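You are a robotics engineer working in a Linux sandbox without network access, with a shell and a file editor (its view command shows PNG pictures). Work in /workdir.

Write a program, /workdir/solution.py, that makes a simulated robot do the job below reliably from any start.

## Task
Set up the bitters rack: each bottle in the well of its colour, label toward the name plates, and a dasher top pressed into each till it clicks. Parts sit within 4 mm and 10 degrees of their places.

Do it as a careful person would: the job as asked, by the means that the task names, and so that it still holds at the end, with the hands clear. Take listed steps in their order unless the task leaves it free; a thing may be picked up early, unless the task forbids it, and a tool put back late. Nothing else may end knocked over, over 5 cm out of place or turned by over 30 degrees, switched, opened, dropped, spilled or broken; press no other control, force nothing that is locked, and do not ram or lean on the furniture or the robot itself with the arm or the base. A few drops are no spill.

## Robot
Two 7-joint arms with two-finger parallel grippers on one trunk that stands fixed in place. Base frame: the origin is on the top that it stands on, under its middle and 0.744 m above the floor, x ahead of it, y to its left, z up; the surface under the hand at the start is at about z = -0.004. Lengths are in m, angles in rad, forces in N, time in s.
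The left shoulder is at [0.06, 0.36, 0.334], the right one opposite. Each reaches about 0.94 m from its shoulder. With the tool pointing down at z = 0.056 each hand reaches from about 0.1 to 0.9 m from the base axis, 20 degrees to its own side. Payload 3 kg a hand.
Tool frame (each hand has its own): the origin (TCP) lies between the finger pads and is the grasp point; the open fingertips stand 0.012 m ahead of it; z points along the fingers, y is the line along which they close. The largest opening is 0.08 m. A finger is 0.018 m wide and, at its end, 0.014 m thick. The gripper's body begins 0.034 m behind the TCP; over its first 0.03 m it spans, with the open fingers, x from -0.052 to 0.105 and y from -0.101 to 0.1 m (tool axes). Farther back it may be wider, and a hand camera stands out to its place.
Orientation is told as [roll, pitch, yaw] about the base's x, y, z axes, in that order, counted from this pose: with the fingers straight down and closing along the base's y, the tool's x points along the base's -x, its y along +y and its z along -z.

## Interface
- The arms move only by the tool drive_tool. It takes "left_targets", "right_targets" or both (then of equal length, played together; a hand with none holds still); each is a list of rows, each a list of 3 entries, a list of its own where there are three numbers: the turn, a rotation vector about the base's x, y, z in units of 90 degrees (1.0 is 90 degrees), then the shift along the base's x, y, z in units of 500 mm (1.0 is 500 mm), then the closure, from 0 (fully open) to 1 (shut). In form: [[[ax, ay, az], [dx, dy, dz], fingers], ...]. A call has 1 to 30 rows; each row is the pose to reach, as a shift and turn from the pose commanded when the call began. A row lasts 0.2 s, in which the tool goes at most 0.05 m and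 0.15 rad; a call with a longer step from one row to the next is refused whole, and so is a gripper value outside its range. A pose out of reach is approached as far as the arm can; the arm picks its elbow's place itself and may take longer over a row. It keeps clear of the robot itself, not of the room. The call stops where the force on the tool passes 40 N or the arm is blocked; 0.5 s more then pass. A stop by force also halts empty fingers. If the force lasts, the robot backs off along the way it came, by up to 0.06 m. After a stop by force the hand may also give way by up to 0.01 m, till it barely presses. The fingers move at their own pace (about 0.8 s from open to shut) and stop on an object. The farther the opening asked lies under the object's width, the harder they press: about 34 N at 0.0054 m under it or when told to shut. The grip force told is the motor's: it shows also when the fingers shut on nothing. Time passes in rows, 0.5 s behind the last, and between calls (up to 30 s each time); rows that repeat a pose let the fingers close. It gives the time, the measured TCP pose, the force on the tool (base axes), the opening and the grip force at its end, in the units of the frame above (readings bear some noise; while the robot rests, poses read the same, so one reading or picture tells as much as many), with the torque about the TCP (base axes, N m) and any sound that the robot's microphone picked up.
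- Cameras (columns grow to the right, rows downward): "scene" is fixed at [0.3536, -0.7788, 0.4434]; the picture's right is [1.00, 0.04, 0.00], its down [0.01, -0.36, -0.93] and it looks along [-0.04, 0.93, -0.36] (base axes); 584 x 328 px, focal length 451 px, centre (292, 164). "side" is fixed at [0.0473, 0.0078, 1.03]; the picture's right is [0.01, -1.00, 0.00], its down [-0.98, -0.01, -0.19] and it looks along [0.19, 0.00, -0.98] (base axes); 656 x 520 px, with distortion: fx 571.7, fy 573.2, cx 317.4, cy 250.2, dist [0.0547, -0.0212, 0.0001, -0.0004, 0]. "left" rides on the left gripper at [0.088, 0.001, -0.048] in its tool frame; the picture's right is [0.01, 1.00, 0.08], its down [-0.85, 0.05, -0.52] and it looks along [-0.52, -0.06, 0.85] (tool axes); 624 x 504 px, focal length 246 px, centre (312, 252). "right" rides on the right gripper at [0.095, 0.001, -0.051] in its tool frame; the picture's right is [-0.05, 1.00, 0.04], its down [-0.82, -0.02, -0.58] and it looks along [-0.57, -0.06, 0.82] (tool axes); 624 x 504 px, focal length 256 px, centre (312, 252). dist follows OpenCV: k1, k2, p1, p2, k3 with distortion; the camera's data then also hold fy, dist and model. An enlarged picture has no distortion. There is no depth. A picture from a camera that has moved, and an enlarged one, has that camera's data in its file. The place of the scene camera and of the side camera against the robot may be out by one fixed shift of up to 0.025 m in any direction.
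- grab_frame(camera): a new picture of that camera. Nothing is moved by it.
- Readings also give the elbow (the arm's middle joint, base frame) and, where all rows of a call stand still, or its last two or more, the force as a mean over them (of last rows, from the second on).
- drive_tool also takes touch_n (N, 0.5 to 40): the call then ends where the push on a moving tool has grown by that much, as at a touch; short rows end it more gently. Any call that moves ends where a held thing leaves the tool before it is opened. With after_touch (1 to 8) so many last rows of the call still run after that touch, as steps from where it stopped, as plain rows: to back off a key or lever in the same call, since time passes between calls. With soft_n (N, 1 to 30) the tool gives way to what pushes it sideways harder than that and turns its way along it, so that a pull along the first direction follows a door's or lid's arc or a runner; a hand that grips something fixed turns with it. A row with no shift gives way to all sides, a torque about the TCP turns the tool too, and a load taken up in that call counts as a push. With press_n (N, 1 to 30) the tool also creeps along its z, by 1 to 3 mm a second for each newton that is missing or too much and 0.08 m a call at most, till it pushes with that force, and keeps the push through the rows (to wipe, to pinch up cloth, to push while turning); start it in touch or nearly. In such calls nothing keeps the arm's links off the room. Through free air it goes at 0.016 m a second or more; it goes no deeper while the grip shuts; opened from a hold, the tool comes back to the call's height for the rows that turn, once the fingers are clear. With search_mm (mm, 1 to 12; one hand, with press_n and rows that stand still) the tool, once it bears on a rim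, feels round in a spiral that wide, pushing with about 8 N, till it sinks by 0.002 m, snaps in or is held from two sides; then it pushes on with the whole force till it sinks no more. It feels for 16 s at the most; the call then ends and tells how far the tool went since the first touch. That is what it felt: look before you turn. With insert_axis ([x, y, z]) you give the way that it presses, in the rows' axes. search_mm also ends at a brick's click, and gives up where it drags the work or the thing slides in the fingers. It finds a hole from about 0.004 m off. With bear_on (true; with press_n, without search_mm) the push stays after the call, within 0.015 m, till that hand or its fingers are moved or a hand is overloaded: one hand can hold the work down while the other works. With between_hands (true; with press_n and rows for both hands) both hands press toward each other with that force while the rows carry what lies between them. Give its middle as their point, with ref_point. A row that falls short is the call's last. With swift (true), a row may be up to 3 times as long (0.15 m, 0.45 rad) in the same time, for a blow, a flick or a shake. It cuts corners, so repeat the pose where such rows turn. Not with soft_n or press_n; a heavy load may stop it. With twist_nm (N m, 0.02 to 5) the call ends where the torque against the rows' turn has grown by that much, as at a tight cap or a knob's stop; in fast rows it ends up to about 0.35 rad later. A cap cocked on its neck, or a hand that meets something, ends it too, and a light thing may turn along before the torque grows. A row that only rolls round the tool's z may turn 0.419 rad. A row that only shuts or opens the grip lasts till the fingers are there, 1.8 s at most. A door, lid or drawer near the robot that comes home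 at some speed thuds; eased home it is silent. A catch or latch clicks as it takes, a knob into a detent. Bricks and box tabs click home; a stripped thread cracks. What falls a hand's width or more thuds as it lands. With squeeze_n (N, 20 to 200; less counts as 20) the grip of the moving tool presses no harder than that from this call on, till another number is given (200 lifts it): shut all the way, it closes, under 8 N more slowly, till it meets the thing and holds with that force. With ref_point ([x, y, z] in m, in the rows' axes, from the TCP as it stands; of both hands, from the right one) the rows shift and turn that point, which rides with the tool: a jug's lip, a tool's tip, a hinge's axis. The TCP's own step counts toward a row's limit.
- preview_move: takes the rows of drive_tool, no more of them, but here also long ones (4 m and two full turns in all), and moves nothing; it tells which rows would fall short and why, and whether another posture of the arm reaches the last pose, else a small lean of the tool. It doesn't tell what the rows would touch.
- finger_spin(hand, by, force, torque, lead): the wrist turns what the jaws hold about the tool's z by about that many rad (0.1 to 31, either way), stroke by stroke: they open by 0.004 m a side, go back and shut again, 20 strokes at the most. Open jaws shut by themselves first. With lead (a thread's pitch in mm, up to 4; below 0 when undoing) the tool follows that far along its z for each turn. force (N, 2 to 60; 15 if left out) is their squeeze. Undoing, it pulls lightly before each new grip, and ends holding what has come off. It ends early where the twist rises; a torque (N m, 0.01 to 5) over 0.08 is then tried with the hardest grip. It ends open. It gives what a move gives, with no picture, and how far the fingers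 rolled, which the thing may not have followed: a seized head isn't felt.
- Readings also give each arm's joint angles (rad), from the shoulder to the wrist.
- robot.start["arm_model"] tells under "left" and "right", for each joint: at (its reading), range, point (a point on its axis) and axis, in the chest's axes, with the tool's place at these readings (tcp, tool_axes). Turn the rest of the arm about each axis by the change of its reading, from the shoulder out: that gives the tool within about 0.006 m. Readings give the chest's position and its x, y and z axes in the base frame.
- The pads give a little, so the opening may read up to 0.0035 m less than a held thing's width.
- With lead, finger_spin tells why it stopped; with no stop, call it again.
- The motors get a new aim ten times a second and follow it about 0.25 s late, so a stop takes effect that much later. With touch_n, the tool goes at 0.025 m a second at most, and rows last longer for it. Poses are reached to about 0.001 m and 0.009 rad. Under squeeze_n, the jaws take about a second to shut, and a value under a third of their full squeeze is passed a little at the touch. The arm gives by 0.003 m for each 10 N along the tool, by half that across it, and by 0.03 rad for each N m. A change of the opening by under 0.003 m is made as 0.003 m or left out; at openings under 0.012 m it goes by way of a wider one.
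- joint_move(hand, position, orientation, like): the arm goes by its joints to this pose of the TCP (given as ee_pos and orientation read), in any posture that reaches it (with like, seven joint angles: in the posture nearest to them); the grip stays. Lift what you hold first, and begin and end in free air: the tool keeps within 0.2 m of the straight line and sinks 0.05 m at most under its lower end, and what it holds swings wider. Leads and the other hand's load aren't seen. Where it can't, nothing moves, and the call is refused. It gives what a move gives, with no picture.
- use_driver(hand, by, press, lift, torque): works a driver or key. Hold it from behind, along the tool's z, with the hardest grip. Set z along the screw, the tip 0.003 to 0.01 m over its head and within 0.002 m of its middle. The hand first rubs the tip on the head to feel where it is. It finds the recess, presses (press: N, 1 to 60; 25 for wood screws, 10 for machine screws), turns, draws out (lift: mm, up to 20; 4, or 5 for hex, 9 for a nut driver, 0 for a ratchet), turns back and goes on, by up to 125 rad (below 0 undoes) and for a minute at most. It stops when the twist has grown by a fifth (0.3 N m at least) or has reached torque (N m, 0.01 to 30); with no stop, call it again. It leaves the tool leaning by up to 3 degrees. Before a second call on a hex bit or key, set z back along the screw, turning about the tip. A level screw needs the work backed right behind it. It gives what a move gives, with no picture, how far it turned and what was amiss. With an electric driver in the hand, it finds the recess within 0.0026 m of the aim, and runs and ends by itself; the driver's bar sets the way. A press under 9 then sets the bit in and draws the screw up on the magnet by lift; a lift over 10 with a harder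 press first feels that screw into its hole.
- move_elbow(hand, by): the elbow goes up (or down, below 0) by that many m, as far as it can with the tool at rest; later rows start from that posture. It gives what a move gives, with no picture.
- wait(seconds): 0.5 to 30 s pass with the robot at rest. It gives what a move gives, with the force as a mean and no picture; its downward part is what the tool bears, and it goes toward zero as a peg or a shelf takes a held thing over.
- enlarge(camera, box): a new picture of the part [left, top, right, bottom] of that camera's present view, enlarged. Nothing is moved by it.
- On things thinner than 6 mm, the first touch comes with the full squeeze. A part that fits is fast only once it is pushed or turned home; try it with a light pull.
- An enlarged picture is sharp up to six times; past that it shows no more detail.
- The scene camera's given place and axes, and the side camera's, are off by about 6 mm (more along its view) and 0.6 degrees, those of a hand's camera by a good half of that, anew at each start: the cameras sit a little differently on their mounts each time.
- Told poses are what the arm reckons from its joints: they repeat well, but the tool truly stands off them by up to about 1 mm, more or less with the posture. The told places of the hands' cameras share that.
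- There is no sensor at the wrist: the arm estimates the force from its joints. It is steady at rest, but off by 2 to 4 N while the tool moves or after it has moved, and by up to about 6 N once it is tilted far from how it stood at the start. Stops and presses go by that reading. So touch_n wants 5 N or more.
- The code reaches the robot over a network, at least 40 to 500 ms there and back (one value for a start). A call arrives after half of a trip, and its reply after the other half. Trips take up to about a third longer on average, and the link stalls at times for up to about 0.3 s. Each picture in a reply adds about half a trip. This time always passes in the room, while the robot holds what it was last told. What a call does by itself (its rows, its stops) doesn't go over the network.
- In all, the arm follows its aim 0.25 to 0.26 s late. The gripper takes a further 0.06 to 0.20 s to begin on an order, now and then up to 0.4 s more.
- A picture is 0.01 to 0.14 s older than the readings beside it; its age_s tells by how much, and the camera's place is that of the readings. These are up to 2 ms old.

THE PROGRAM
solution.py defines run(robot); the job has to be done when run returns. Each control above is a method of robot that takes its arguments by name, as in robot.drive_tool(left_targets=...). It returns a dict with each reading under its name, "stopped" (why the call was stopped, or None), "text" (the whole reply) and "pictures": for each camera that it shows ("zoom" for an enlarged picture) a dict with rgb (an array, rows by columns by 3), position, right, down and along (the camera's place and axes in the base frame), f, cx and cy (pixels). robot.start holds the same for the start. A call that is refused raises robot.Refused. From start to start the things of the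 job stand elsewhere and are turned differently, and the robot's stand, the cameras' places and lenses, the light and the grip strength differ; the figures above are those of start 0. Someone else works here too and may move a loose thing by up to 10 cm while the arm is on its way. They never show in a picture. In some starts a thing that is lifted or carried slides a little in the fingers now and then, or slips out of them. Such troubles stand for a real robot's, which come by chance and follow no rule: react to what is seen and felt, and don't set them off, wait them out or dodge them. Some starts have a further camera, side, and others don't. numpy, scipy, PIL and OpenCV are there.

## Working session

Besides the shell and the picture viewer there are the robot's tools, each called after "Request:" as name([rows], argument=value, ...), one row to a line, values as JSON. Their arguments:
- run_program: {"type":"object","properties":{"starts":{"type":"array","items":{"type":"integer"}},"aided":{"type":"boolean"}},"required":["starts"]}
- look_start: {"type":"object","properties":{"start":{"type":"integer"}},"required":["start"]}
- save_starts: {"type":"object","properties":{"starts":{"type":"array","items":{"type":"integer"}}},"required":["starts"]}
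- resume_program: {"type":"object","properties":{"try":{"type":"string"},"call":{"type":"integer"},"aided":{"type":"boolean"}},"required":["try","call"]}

Start 0 reads:
time: 0.0
left_ee_pos: [0.6213, 0.2423, 0.3195]
left_orientation: [0.0, 0.0, 0.0]
left_contact_force: [0.0, 0.0, 0.0]
left_ft_torque: [0.0, 0.0, 0.0]
left_width: 0.0802
left_finger_force: 0.1
left_joint angles: [0.126, 0.089, 0.082, 1.991, -0.009, 1.061, 0.213]
left_elbow: [0.1681, 0.339, 0.642]
right_ee_pos: [0.5657, -0.2518, 0.3133]
right_orientation: [-0.002, 0.001, 0.004]
right_contact_force: [0.0, 0.0, 0.0]
right_ft_torque: [0.0, 0.0, 0.0]
right_width: 0.0802
right_finger_force: 0.1
right_joint angles: [0.099, -0.07, 0.11, 2.201, 0.007, 1.011, 0.202]
right_elbow: [0.119, -0.3451, 0.6552]
chest position: [-0.0001, 0.0, 0.3338]
chest axes: [[1.0, 0.0, 0.0], [0.0, 1.0, 0.0], [0.0, 0.0, 1.0]]
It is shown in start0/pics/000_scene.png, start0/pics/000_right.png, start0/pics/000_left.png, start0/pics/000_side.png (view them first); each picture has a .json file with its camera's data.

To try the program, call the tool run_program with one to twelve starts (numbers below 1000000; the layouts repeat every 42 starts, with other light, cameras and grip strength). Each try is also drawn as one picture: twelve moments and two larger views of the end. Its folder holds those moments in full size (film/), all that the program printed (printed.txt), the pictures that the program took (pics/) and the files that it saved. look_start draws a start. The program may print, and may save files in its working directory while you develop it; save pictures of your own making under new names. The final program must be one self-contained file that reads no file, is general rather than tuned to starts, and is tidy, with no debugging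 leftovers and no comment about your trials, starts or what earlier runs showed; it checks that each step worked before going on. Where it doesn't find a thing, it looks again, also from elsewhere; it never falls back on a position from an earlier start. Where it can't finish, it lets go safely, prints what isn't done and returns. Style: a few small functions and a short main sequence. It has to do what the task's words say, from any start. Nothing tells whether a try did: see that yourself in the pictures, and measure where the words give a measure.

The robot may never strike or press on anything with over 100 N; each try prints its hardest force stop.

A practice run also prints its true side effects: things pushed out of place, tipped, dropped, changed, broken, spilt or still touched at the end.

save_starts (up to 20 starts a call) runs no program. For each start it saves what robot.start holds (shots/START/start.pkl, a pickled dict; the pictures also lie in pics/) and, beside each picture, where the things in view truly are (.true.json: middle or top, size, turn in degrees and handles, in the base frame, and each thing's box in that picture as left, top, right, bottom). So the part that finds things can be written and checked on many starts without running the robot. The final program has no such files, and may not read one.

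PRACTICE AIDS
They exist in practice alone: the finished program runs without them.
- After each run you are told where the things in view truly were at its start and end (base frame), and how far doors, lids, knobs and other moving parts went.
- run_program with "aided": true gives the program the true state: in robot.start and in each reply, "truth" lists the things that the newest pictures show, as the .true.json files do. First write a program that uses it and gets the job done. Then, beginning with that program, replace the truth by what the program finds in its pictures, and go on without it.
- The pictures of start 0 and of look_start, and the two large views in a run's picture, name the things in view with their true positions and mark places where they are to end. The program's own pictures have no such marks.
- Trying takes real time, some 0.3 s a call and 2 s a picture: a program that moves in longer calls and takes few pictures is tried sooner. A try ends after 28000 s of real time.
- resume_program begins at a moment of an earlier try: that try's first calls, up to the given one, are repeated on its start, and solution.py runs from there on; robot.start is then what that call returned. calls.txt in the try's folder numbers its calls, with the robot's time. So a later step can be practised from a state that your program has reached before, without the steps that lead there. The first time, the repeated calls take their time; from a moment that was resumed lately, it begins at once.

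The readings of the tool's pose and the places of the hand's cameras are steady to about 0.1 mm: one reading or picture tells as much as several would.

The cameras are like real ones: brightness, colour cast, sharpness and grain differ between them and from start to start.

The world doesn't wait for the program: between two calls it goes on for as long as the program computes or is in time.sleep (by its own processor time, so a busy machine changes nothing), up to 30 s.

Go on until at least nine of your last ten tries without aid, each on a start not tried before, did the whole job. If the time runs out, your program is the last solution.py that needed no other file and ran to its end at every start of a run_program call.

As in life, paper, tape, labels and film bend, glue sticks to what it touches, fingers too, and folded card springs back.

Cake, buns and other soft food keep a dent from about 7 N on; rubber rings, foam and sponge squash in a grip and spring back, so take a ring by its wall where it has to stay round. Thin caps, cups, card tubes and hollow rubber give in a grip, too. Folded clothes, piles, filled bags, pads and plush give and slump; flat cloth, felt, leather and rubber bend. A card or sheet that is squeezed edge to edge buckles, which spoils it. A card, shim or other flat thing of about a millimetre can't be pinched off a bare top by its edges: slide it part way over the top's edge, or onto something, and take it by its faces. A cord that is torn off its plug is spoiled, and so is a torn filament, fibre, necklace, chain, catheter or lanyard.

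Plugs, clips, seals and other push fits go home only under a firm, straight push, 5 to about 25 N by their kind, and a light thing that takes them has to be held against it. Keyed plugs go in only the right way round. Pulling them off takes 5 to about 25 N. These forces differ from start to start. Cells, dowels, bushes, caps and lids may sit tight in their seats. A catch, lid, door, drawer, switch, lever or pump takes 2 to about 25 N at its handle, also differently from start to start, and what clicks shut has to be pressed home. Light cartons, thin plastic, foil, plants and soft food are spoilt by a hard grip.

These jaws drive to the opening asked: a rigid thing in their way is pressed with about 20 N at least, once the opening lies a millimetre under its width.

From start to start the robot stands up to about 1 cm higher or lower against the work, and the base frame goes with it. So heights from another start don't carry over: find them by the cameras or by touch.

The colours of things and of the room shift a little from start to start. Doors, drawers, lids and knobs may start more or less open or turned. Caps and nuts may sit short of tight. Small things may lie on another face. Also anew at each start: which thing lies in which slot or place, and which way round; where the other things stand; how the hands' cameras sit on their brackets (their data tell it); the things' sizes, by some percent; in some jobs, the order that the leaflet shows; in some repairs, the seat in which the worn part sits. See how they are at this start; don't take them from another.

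```bash
cd /workdir && ls -laR . | head -50 && for f in start0/pics/*.json; do echo $f; cat $f; echo; done; nproc; free -g; python3 -c "import cv2, scipy, numpy; print(cv2.__version__, scipy.__version__, numpy.__version__)"
```

```text
.:
total 16
drwxr-xr-x  4 agent agent 4096 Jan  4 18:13 .
drwxr-xr-x 22 root  root  4096 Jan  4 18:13 ..
drwxr-xr-x  2 agent agent 4096 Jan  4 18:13 pics
drwxr-xr-x  3 agent agent 4096 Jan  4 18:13 start0

./pics:
total 8
drwxr-xr-x 2 agent agent 4096 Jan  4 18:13 .
drwxr-xr-x 4 agent agent 4096 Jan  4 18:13 ..

./start0:
total 12
drwxr-xr-x 3 agent agent 4096 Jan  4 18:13 .
drwxr-xr-x 4 agent agent 4096 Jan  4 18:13 ..
drwxr-xr-x 2 agent agent 4096 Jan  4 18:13 pics

./start0/pics:
total 1628
drwxr-xr-x 2 agent agent   4096 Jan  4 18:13 .
drwxr-xr-x 3 agent agent   4096 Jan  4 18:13 ..
-rw-r--r-- 1 agent agent    200 Jan  1  1970 000_left.json
-rw-r--r-- 1 agent agent 399259 Jan  1  1970 000_left.png
-rw-r--r-- 1 agent agent    199 Jan  1  1970 000_right.json
-rw-r--r-- 1 agent agent 406555 Jan  1  1970 000_right.png
-rw-r--r-- 1 agent agent    194 Jan  1  1970 000_scene.json
-rw-r--r-- 1 agent agent 336554 Jan  1  1970 000_scene.png
-rw-r--r-- 1 agent agent    274 Jan  1  1970 000_side.json
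-rw-r--r-- 1 agent agent 487694 Jan  1  1970 000_side.png
start0/pics/000_left.json
{"position": [0.5329, 0.2446, 0.3684], "right": [-0.0129, 0.9971, -0.0749], "down": [0.8525, 0.0501, 0.5202], "along": [0.5225, -0.0572, -0.8508], "f": 246.2, "cx": 312.0, "cy": 252.0, "age_s": 0.044}
start0/pics/000_right.json
{"position": [0.4705, -0.2528, 0.3637], "right": [0.0479, 0.9979, -0.0435], "down": [0.8189, -0.0143, 0.5738], "along": [0.572, -0.063, -0.8179], "f": 256.5, "cx": 312.0, "cy": 252.0, "age_s": 0.018}
start0/pics/000_scene.json
{"position": [0.3536, -0.7788, 0.4434], "right": [0.9992, 0.0412, 0.0], "down": [0.0148, -0.36, -0.9328], "along": [-0.0384, 0.932, -0.3603], "f": 450.6, "cx": 292.0, "cy": 164.0, "age_s": 0.07}
start0/pics/000_side.json
{"position": [0.0473, 0.0078, 1.03], "right": [0.013, -0.9999, 0.0], "down": [-0.9816, -0.0128, -0.1905], "along": [0.1905, 0.0025, -0.9817], "f": 571.7, "cx": 317.4, "cy": 250.2, "fy": 573.2, "dist": [0.0547, -0.0212, 0.0001, -0.0004, 0], "model": "radial", "age_s": 0.085}
2
               total        used        free      shared  buff/cache   available
Mem:               3           0           3           0           0           3
Swap:              0           0           0
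4.12.0 1.16.1 2.3.5
```

View /workdir/start0/pics/000_scene.png

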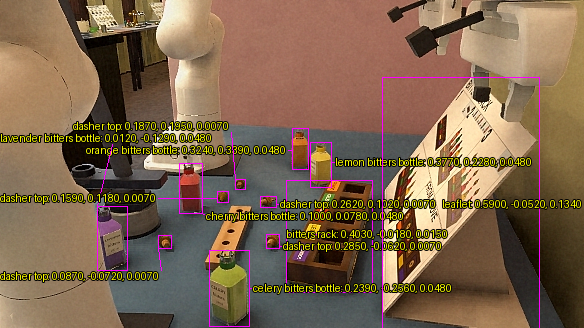

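View /workdir/start0/pics/000_side.png

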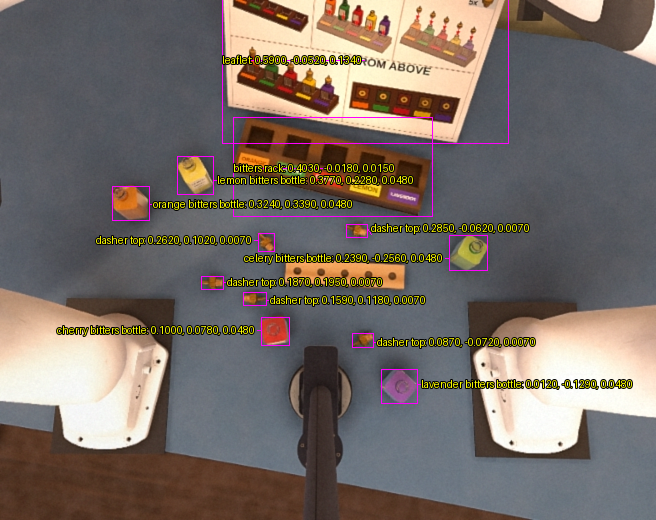

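View /workdir/start0/pics/000_left.png

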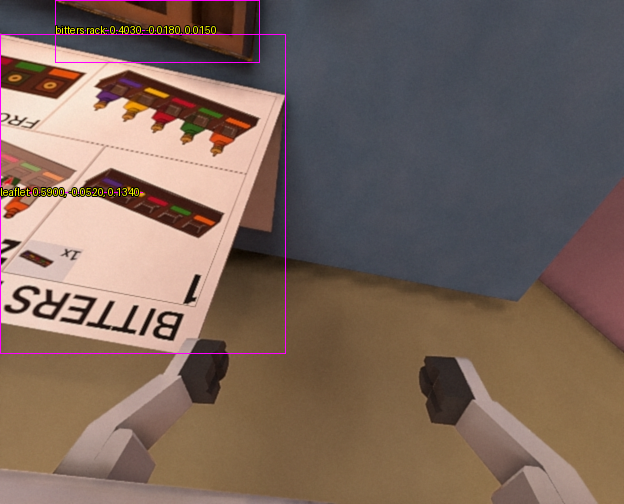

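View /workdir/start0/pics/000_right.png

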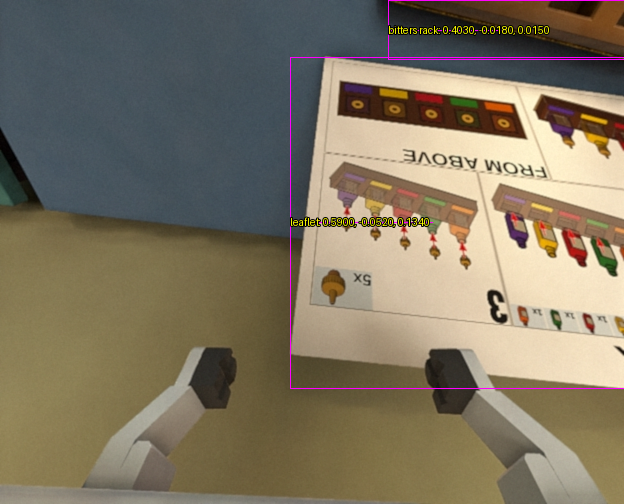

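Request:
save_starts(starts=[0,1,2,3,4,5,6,7,8,9,10,11,12,13,14,15,16,17,18,19])

```text
shots/0: start.pkl, pics/000_scene.true.json, pics/000_right.true.json, pics/000_left.true.json, pics/000_side.true.json
shots/1: start.pkl, pics/000_scene.true.json, pics/000_right.true.json, pics/000_left.true.json, pics/000_side.true.json
shots/2: start.pkl, pics/000_scene.true.json, pics/000_right.true.json, pics/000_left.true.json, pics/000_side.true.json
shots/3: start.pkl, pics/000_scene.true.json, pics/000_right.true.json, pics/000_left.true.json, pics/000_side.true.json
shots/4: start.pkl, pics/000_scene.true.json, pics/000_right.true.json, pics/000_left.true.json, pics/000_side.true.json
shots/5: start.pkl, pics/000_scene.true.json, pics/000_right.true.json, pics/000_left.true.json, pics/000_side.true.json
shots/6: start.pkl, pics/000_scene.true.json, pics/000_right.true.json, pics/000_left.true.json, pics/000_side.true.json
shots/7: start.pkl, pics/000_scene.true.json, pics/000_right.true.json, pics/000_left.true.json, pics/000_side.true.json
shots/8: start.pkl, pics/000_scene.true.json, pics/000_right.true.json, pics/000_left.true.json, pics/000_side.true.json
shots/9: start.pkl, pics/000_scene.true.json, pics/000_right.true.json, pics/000_left.true.json, pics/000_side.true.json
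shots/10: start.pkl, pics/000_scene.true.json, pics/000_right.true.json, pics/000_left.true.json, pics/000_side.true.json
shots/11: start.pkl, pics/000_scene.true.json, pics/000_right.true.json, pics/000_left.true.json, pics/000_side.true.json
shots/12: start.pkl, pics/000_scene.true.json, pics/000_right.true.json, pics/000_left.true.json, pics/000_side.true.json
shots/13: start.pkl, pics/000_scene.true.json, pics/000_right.true.json, pics/000_left.true.json, pics/000_side.true.json
shots/14: start.pkl, pics/000_scene.true.json, pics/000_right.true.json, pics/000_left.true.json, pics/000_side.true.json
shots/15: start.pkl, pics/000_scene.true.json, pics/000_right.true.json, pics/000_left.true.json, pics/000_side.true.json
shots/16: start.pkl, pics/000_scene.true.json, pics/000_right.true.json, pics/000_left.true.json, pics/000_side.true.json
shots/17: start.pkl, pics/000_scene.true.json, pics/000_right.true.json, pics/000_left.true.json, pics/000_side.true.json
shots/18: start.pkl, pics/000_scene.true.json, pics/000_right.true.json, pics/000_left.true.json, pics/000_side.true.json
shots/19: start.pkl, pics/000_scene.true.json, pics/000_right.true.json, pics/000_left.true.json, pics/000_side.true.json
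```

```bash
cd /workdir && ls shots/0 shots/0/pics; cat shots/0/pics/000_side.true.json; echo; python3 -c "
import pickle
d=pickle.load(open('shots/0/start.pkl','rb'))
for k,v in d.items():
    if k=='pictures':
        for c,p in v.items(): print(c,{a:(b.shape if a=='rgb' else b) for a,b in p.items()})
    else: print(k,repr(v))
"
```

```text
shots/0:
pics
start.pkl

shots/0/pics:
000_left.json
000_left.png
000_left.true.json
000_right.json
000_right.png
000_right.true.json
000_scene.json
000_scene.png
000_scene.true.json
000_side.json
000_side.png
000_side.true.json
{"time_s": 0.0, "things": [{"name": "bitters rack", "centre": [0.403, -0.018, 0.015], "size": [0.349, 0.1, 0.038], "yaw": -103.0, "tilt": 0, "foot_top_z": [-0.004, 0.035], "box": [233, 117, 432, 216]}, {"name": "orange bitters bottle", "centre": [0.324, 0.339, 0.048], "size": [0.04, 0.04, 0.104], "yaw": -173.0, "tilt": 0, "foot_top_z": [-0.004, 0.1], "box": [112, 186, 149, 220]}, {"name": "celery bitters bottle", "centre": [0.239, -0.256, 0.048], "size": [0.04, 0.04, 0.104], "yaw": -32.0, "tilt": 0, "foot_top_z": [-0.004, 0.1], "box": [449, 235, 487, 270]}, {"name": "cherry bitters bottle", "centre": [0.1, 0.078, 0.048], "size": [0.04, 0.04, 0.104], "yaw": -80.0, "tilt": 0, "foot_top_z": [-0.004, 0.1], "box": [261, 317, 289, 345]}, {"name": "lemon bitters bottle", "centre": [0.377, 0.228, 0.048], "size": [0.04, 0.04, 0.104], "yaw": -62.0, "tilt": 0, "foot_top_z": [-0.004, 0.1], "box": [177, 156, 213, 194]}, {"name": "lavender bitters bottle", "centre": [0.012, -0.129, 0.048], "size": [0.04, 0.04, 0.104], "yaw": 47.0, "tilt": 0, "foot_top_z": [-0.004, 0.1], "box": [381, 369, 417, 403]}, {"name": "dasher top", "centre": [0.262, 0.102, 0.007], "size": [0.022, 0.022, 0.038], "yaw": 40.0, "tilt": 91, "foot_top_z":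 [-0.004, 0.018], "box": [258, 233, 274, 251]}, {"name": "dasher top", "centre": [0.187, 0.195, 0.007], "size": [0.022, 0.022, 0.038], "yaw": 89.0, "tilt": 91, "foot_top_z": [-0.004, 0.018], "box": [201, 276, 223, 289]}, {"name": "dasher top", "centre": [0.159, 0.118, 0.007], "size": [0.022, 0.022, 0.038], "yaw": -92.0, "tilt": 91, "foot_top_z": [-0.004, 0.018], "box": [243, 292, 266, 305]}, {"name": "dasher top", "centre": [0.087, -0.072, 0.007], "size": [0.022, 0.022, 0.038], "yaw": -158.0, "tilt": 91, "foot_top_z": [-0.006, 0.02], "box": [352, 333, 373, 347]}, {"name": "dasher top", "centre": [0.285, -0.062, 0.007], "size": [0.022, 0.022, 0.038], "yaw": 73.0, "tilt": 91, "foot_top_z": [-0.004, 0.018], "box": [346, 224, 367, 237]}, {"name": "leaflet", "centre": [0.59, -0.052, 0.134], "size": [0.437, 0.2, 0.276], "yaw": -99.0, "tilt": 0, "foot_top_z": [-0.004, 0.272], "box": [222, -23, 508, 143]}]}
stopped None
text 'time: 0.0\nleft_ee_pos: [0.6213, 0.2423, 0.3195]\nleft_orientation: [0.0, 0.0, 0.0]\nleft_contact_force: [0.0, 0.0, 0.0]\nleft_ft_torque: [0.0, 0.0, 0.0]\nleft_width: 0.0802\nleft_finger_force: 0.1\nleft_joint angles: [0.126, 0.089, 0.082, 1.991, -0.009, 1.061, 0.213]\nleft_elbow: [0.1681, 0.339, 0.642]\nright_ee_pos: [0.5657, -0.2518, 0.3133]\nright_orientation: [-0.002, 0.001, 0.004]\nright_contact_force: [0.0, 0.0, 0.0]\nright_ft_torque: [0.0, 0.0, 0.0]\nright_width: 0.0802\nright_finger_force: 0.1\nright_joint angles: [0.099, -0.07, 0.11, 2.201, 0.007, 1.011, 0.202]\nright_elbow: [0.119, -0.3451, 0.6552]\nchest position: [-0.0001, 0.0, 0.3338]\nchest axes: [[1.0, 0.0, 0.0], [0.0, 1.0, 0.0], [0.0, 0.0, 1.0]]'
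time 0.0
left_ee_pos [0.6213, 0.2423, 0.3195]
left_orientation [0.0, 0.0, 0.0]
left_contact_force [0.0, 0.0, 0.0]
left_ft_torque [0.0, 0.0, 0.0]
left_width 0.0802
left_finger_force 0.1
left_joint angles [0.126, 0.089, 0.082, 1.991, -0.009, 1.061, 0.213]
left_elbow [0.1681, 0.339, 0.642]
right_ee_pos [0.5657, -0.2518, 0.3133]
right_orientation [-0.002, 0.001, 0.004]
right_contact_force [0.0, 0.0, 0.0]
right_ft_torque [0.0, 0.0, 0.0]
right_width 0.0802
right_finger_force 0.1
right_joint angles [0.099, -0.07, 0.11, 2.201, 0.007, 1.011, 0.202]
right_elbow [0.119, -0.3451, 0.6552]
chest position [-0.0001, 0.0, 0.3338]
chest axes [[1.0, 0.0, 0.0], [0.0, 1.0, 0.0], [0.0, 0.0, 1.0]]
scene {'position': array([ 0.3536, -0.7788,  0.4434]), 'right': array([0.9992, 0.0412, 0.    ]), 'down': array([ 0.0148, -0.36  , -0.9328]), 'along': array([-0.0384,  0.932 , -0.3603]), 'f': 450.6, 'cx': 292.0, 'cy': 164.0, 'age_s': 0.07, 'rgb': (328, 584, 3)}
right {'position': array([ 0.4705, -0.2528,  0.3637]), 'right': array([ 0.0479,  0.9979, -0.0435]), 'down': array([ 0.8189, -0.0143,  0.5738]), 'along': array([ 0.572 , -0.063 , -0.8179]), 'f': 256.5, 'cx': 312.0, 'cy': 252.0, 'age_s': 0.018, 'rgb': (504, 624, 3)}
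left {'position': array([0.5329, 0.2446, 0.3684]), 'right': array([-0.0129,  0.9971, -0.0749]), 'down': array([0.8525, 0.0501, 0.5202]), 'along': array([ 0.5225, -0.0572, -0.8508]), 'f': 246.2, 'cx': 312.0, 'cy': 252.0, 'age_s': 0.044, 'rgb': (504, 624, 3)}
side {'position': array([0.0473, 0.0078, 1.03  ]), 'right': array([ 0.013 , -0.9999,  0.    ]), 'down': array([-0.9816, -0.0128, -0.1905]), 'along': array([ 0.1905,  0.0025, -0.9817]), 'f': 571.7, 'cx': 317.4, 'cy': 250.2, 'fy': 573.2, 'dist': array([ 0.0547, -0.0212,  0.0001, -0.0004,  0.    ]), 'model': 'radial', 'age_s': 0.085, 'rgb': (520, 656, 3)}
arm_model {'left': {'at': [0.12601, 0.08814, 0.08273, 1.99142, -0.00838, 1.06186, 0.21241], 'range': [[-2.86234, 2.86234], [-1.72788, 1.72788], [-2.86234, 2.86234], [0.10472, 3.03687], [-2.86234, 2.86234], [-0.57596, 3.12414], [-3.64774, 2.07694]], 'point': [[0.06, 0.36, 0.0], [0.06, 0.36, 0.0], [0.0876, 0.3565, 0.3148], [0.168, 0.3394, 0.3076], [0.5353, 0.2609, 0.1926], [0.5353, 0.2609, 0.1926], [0.6213, 0.2424, 0.0857]], 'axis': [[0.0, 0.0, -1.0], [0.1257, 0.9921, 0.0], [-0.0874, 0.0111, -0.9961], [0.2069, 0.9783, -0.0073], [-0.8538, 0.1842, 0.4869], [0.2109, 0.9775, 0.0001], [-0.0004, 0.0, 1.0]], 'slides': [False, False, False, False, False, False, False], 'tcp': [0.6214, 0.2424, -0.0143], 'tool_axes': [[-1.0, 0.0, -0.0004], [0.0, 1.0, 0.0], [0.0004, 0.0, -1.0]]}, 'right': {'at': [0.09983, -0.06964, 0.11013, 2.20138, 0.00733, 1.01089, 0.20228], 'range': [[-2.86234, 2.86234], [-1.72788, 1.72788], [-2.86234, 2.86234], [0.10472, 3.03687], [-2.86234, 2.86234], [-0.57596, 3.12414], [-3.64774, 2.07694]], 'point': [[0.06, -0.36, 0.0], [0.06, -0.36, 0.0], [0.0381, -0.3622, 0.3153], [0.1186, -0.345, 0.321], [0.4797, -0.2692, 0.1864], [0.4797, -0.2692, 0.1864], [0.5658, -0.2514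, 0.0793]], 'axis': [[0.0, 0.0, 1.0], [-0.0997, 0.995, 0.0], [-0.0693, -0.0069, 0.9976], [-0.2082, 0.9781, -0.0076], [0.8289, 0.1723, -0.5323], [-0.2043, 0.9789, -0.0014], [-0.0011, -0.0016, -1.0]], 'slides': [False, False, False, False, False, False, False], 'tcp': [0.5656, -0.2516, -0.0207], 'tool_axes': [[-1.0, -0.0036, 0.0011], [-0.0036, 1.0, -0.0016], [-0.0011, -0.0016, -1.0]]}}
```

Request:
save_starts(starts=[20,21,22,23,24,25,26,27,28,29,30,31,32,33,34,35,36,37,38,39])

```text
shots/20: start.pkl, pics/000_scene.true.json, pics/000_right.true.json, pics/000_left.true.json, pics/000_side.true.json
shots/21: start.pkl, pics/000_scene.true.json, pics/000_right.true.json, pics/000_left.true.json, pics/000_side.true.json
shots/22: start.pkl, pics/000_scene.true.json, pics/000_right.true.json, pics/000_left.true.json, pics/000_side.true.json
shots/23: start.pkl, pics/000_scene.true.json, pics/000_right.true.json, pics/000_left.true.json, pics/000_side.true.json
shots/24: start.pkl, pics/000_scene.true.json, pics/000_right.true.json, pics/000_left.true.json, pics/000_side.true.json
shots/25: start.pkl, pics/000_scene.true.json, pics/000_right.true.json, pics/000_left.true.json, pics/000_side.true.json
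shots/26: start.pkl, pics/000_scene.true.json, pics/000_right.true.json, pics/000_left.true.json, pics/000_side.true.json
shots/27: start.pkl, pics/000_scene.true.json, pics/000_right.true.json, pics/000_left.true.json, pics/000_side.true.json
shots/28: start.pkl, pics/000_scene.true.json, pics/000_right.true.json, pics/000_left.true.json, pics/000_side.true.json
shots/29: start.pkl, pics/000_scene.true.json, pics/000_right.true.json, pics/000_left.true.json, pics/000_side.true.json
shots/30: start.pkl, pics/000_scene.true.json, pics/000_right.true.json, pics/000_left.true.json, pics/000_side.true.json
shots/31: start.pkl, pics/000_scene.true.json, pics/000_right.true.json, pics/000_left.true.json, pics/000_side.true.json
shots/32: start.pkl, pics/000_scene.true.json, pics/000_right.true.json, pics/000_left.true.json, pics/000_side.true.json
shots/33: start.pkl, pics/000_scene.true.json, pics/000_right.true.json, pics/000_left.true.json, pics/000_side.true.json
shots/34: start.pkl, pics/000_scene.true.json, pics/000_right.true.json, pics/000_left.true.json, pics/000_side.true.json
shots/35: start.pkl, pics/000_scene.true.json, pics/000_right.true.json, pics/000_left.true.json, pics/000_side.true.json
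shots/36: start.pkl, pics/000_scene.true.json, pics/000_right.true.json, pics/000_left.true.json, pics/000_side.true.json
shots/37: start.pkl, pics/000_scene.true.json, pics/000_right.true.json, pics/000_left.true.json, pics/000_side.true.json
shots/38: start.pkl, pics/000_scene.true.json, pics/000_right.true.json, pics/000_left.true.json, pics/000_side.true.json
shots/39: start.pkl, pics/000_scene.true.json, pics/000_right.true.json, pics/000_left.true.json, pics/000_side.true.json
```

Request:
save_starts(starts=[40,41,42,43,44,45,46,47,48,49,50,51,52,53,54,55,56,57,58,59])

```text
shots/40: start.pkl, pics/000_scene.true.json, pics/000_right.true.json, pics/000_left.true.json, pics/000_side.true.json
shots/41: start.pkl, pics/000_scene.true.json, pics/000_right.true.json, pics/000_left.true.json, pics/000_side.true.json
shots/42: start.pkl, pics/000_scene.true.json, pics/000_right.true.json, pics/000_left.true.json, pics/000_side.true.json
shots/43: start.pkl, pics/000_scene.true.json, pics/000_right.true.json, pics/000_left.true.json, pics/000_side.true.json
shots/44: start.pkl, pics/000_scene.true.json, pics/000_right.true.json, pics/000_left.true.json, pics/000_side.true.json
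shots/45: start.pkl, pics/000_scene.true.json, pics/000_right.true.json, pics/000_left.true.json, pics/000_side.true.json
shots/46: start.pkl, pics/000_scene.true.json, pics/000_right.true.json, pics/000_left.true.json, pics/000_side.true.json
shots/47: start.pkl, pics/000_scene.true.json, pics/000_right.true.json, pics/000_left.true.json, pics/000_side.true.json
shots/48: start.pkl, pics/000_scene.true.json, pics/000_right.true.json, pics/000_left.true.json, pics/000_side.true.json
shots/49: start.pkl, pics/000_scene.true.json, pics/000_right.true.json, pics/000_left.true.json, pics/000_side.true.json
shots/50: start.pkl, pics/000_scene.true.json, pics/000_right.true.json, pics/000_left.true.json, pics/000_side.true.json
shots/51: start.pkl, pics/000_scene.true.json, pics/000_right.true.json, pics/000_left.true.json, pics/000_side.true.json
shots/52: start.pkl, pics/000_scene.true.json, pics/000_right.true.json, pics/000_left.true.json, pics/000_side.true.json
shots/53: start.pkl, pics/000_scene.true.json, pics/000_right.true.json, pics/000_left.true.json, pics/000_side.true.json
shots/54: start.pkl, pics/000_scene.true.json, pics/000_right.true.json, pics/000_left.true.json, pics/000_side.true.json
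shots/55: start.pkl, pics/000_scene.true.json, pics/000_right.true.json, pics/000_left.true.json, pics/000_side.true.json
shots/56: start.pkl, pics/000_scene.true.json, pics/000_right.true.json, pics/000_left.true.json, pics/000_side.true.json
shots/57: start.pkl, pics/000_scene.true.json, pics/000_right.true.json, pics/000_left.true.json, pics/000_side.true.json
shots/58: start.pkl, pics/000_scene.true.json, pics/000_right.true.json, pics/000_left.true.json, pics/000_side.true.json
shots/59: start.pkl, pics/000_scene.true.json, pics/000_right.true.json, pics/000_left.true.json, pics/000_side.true.json
```

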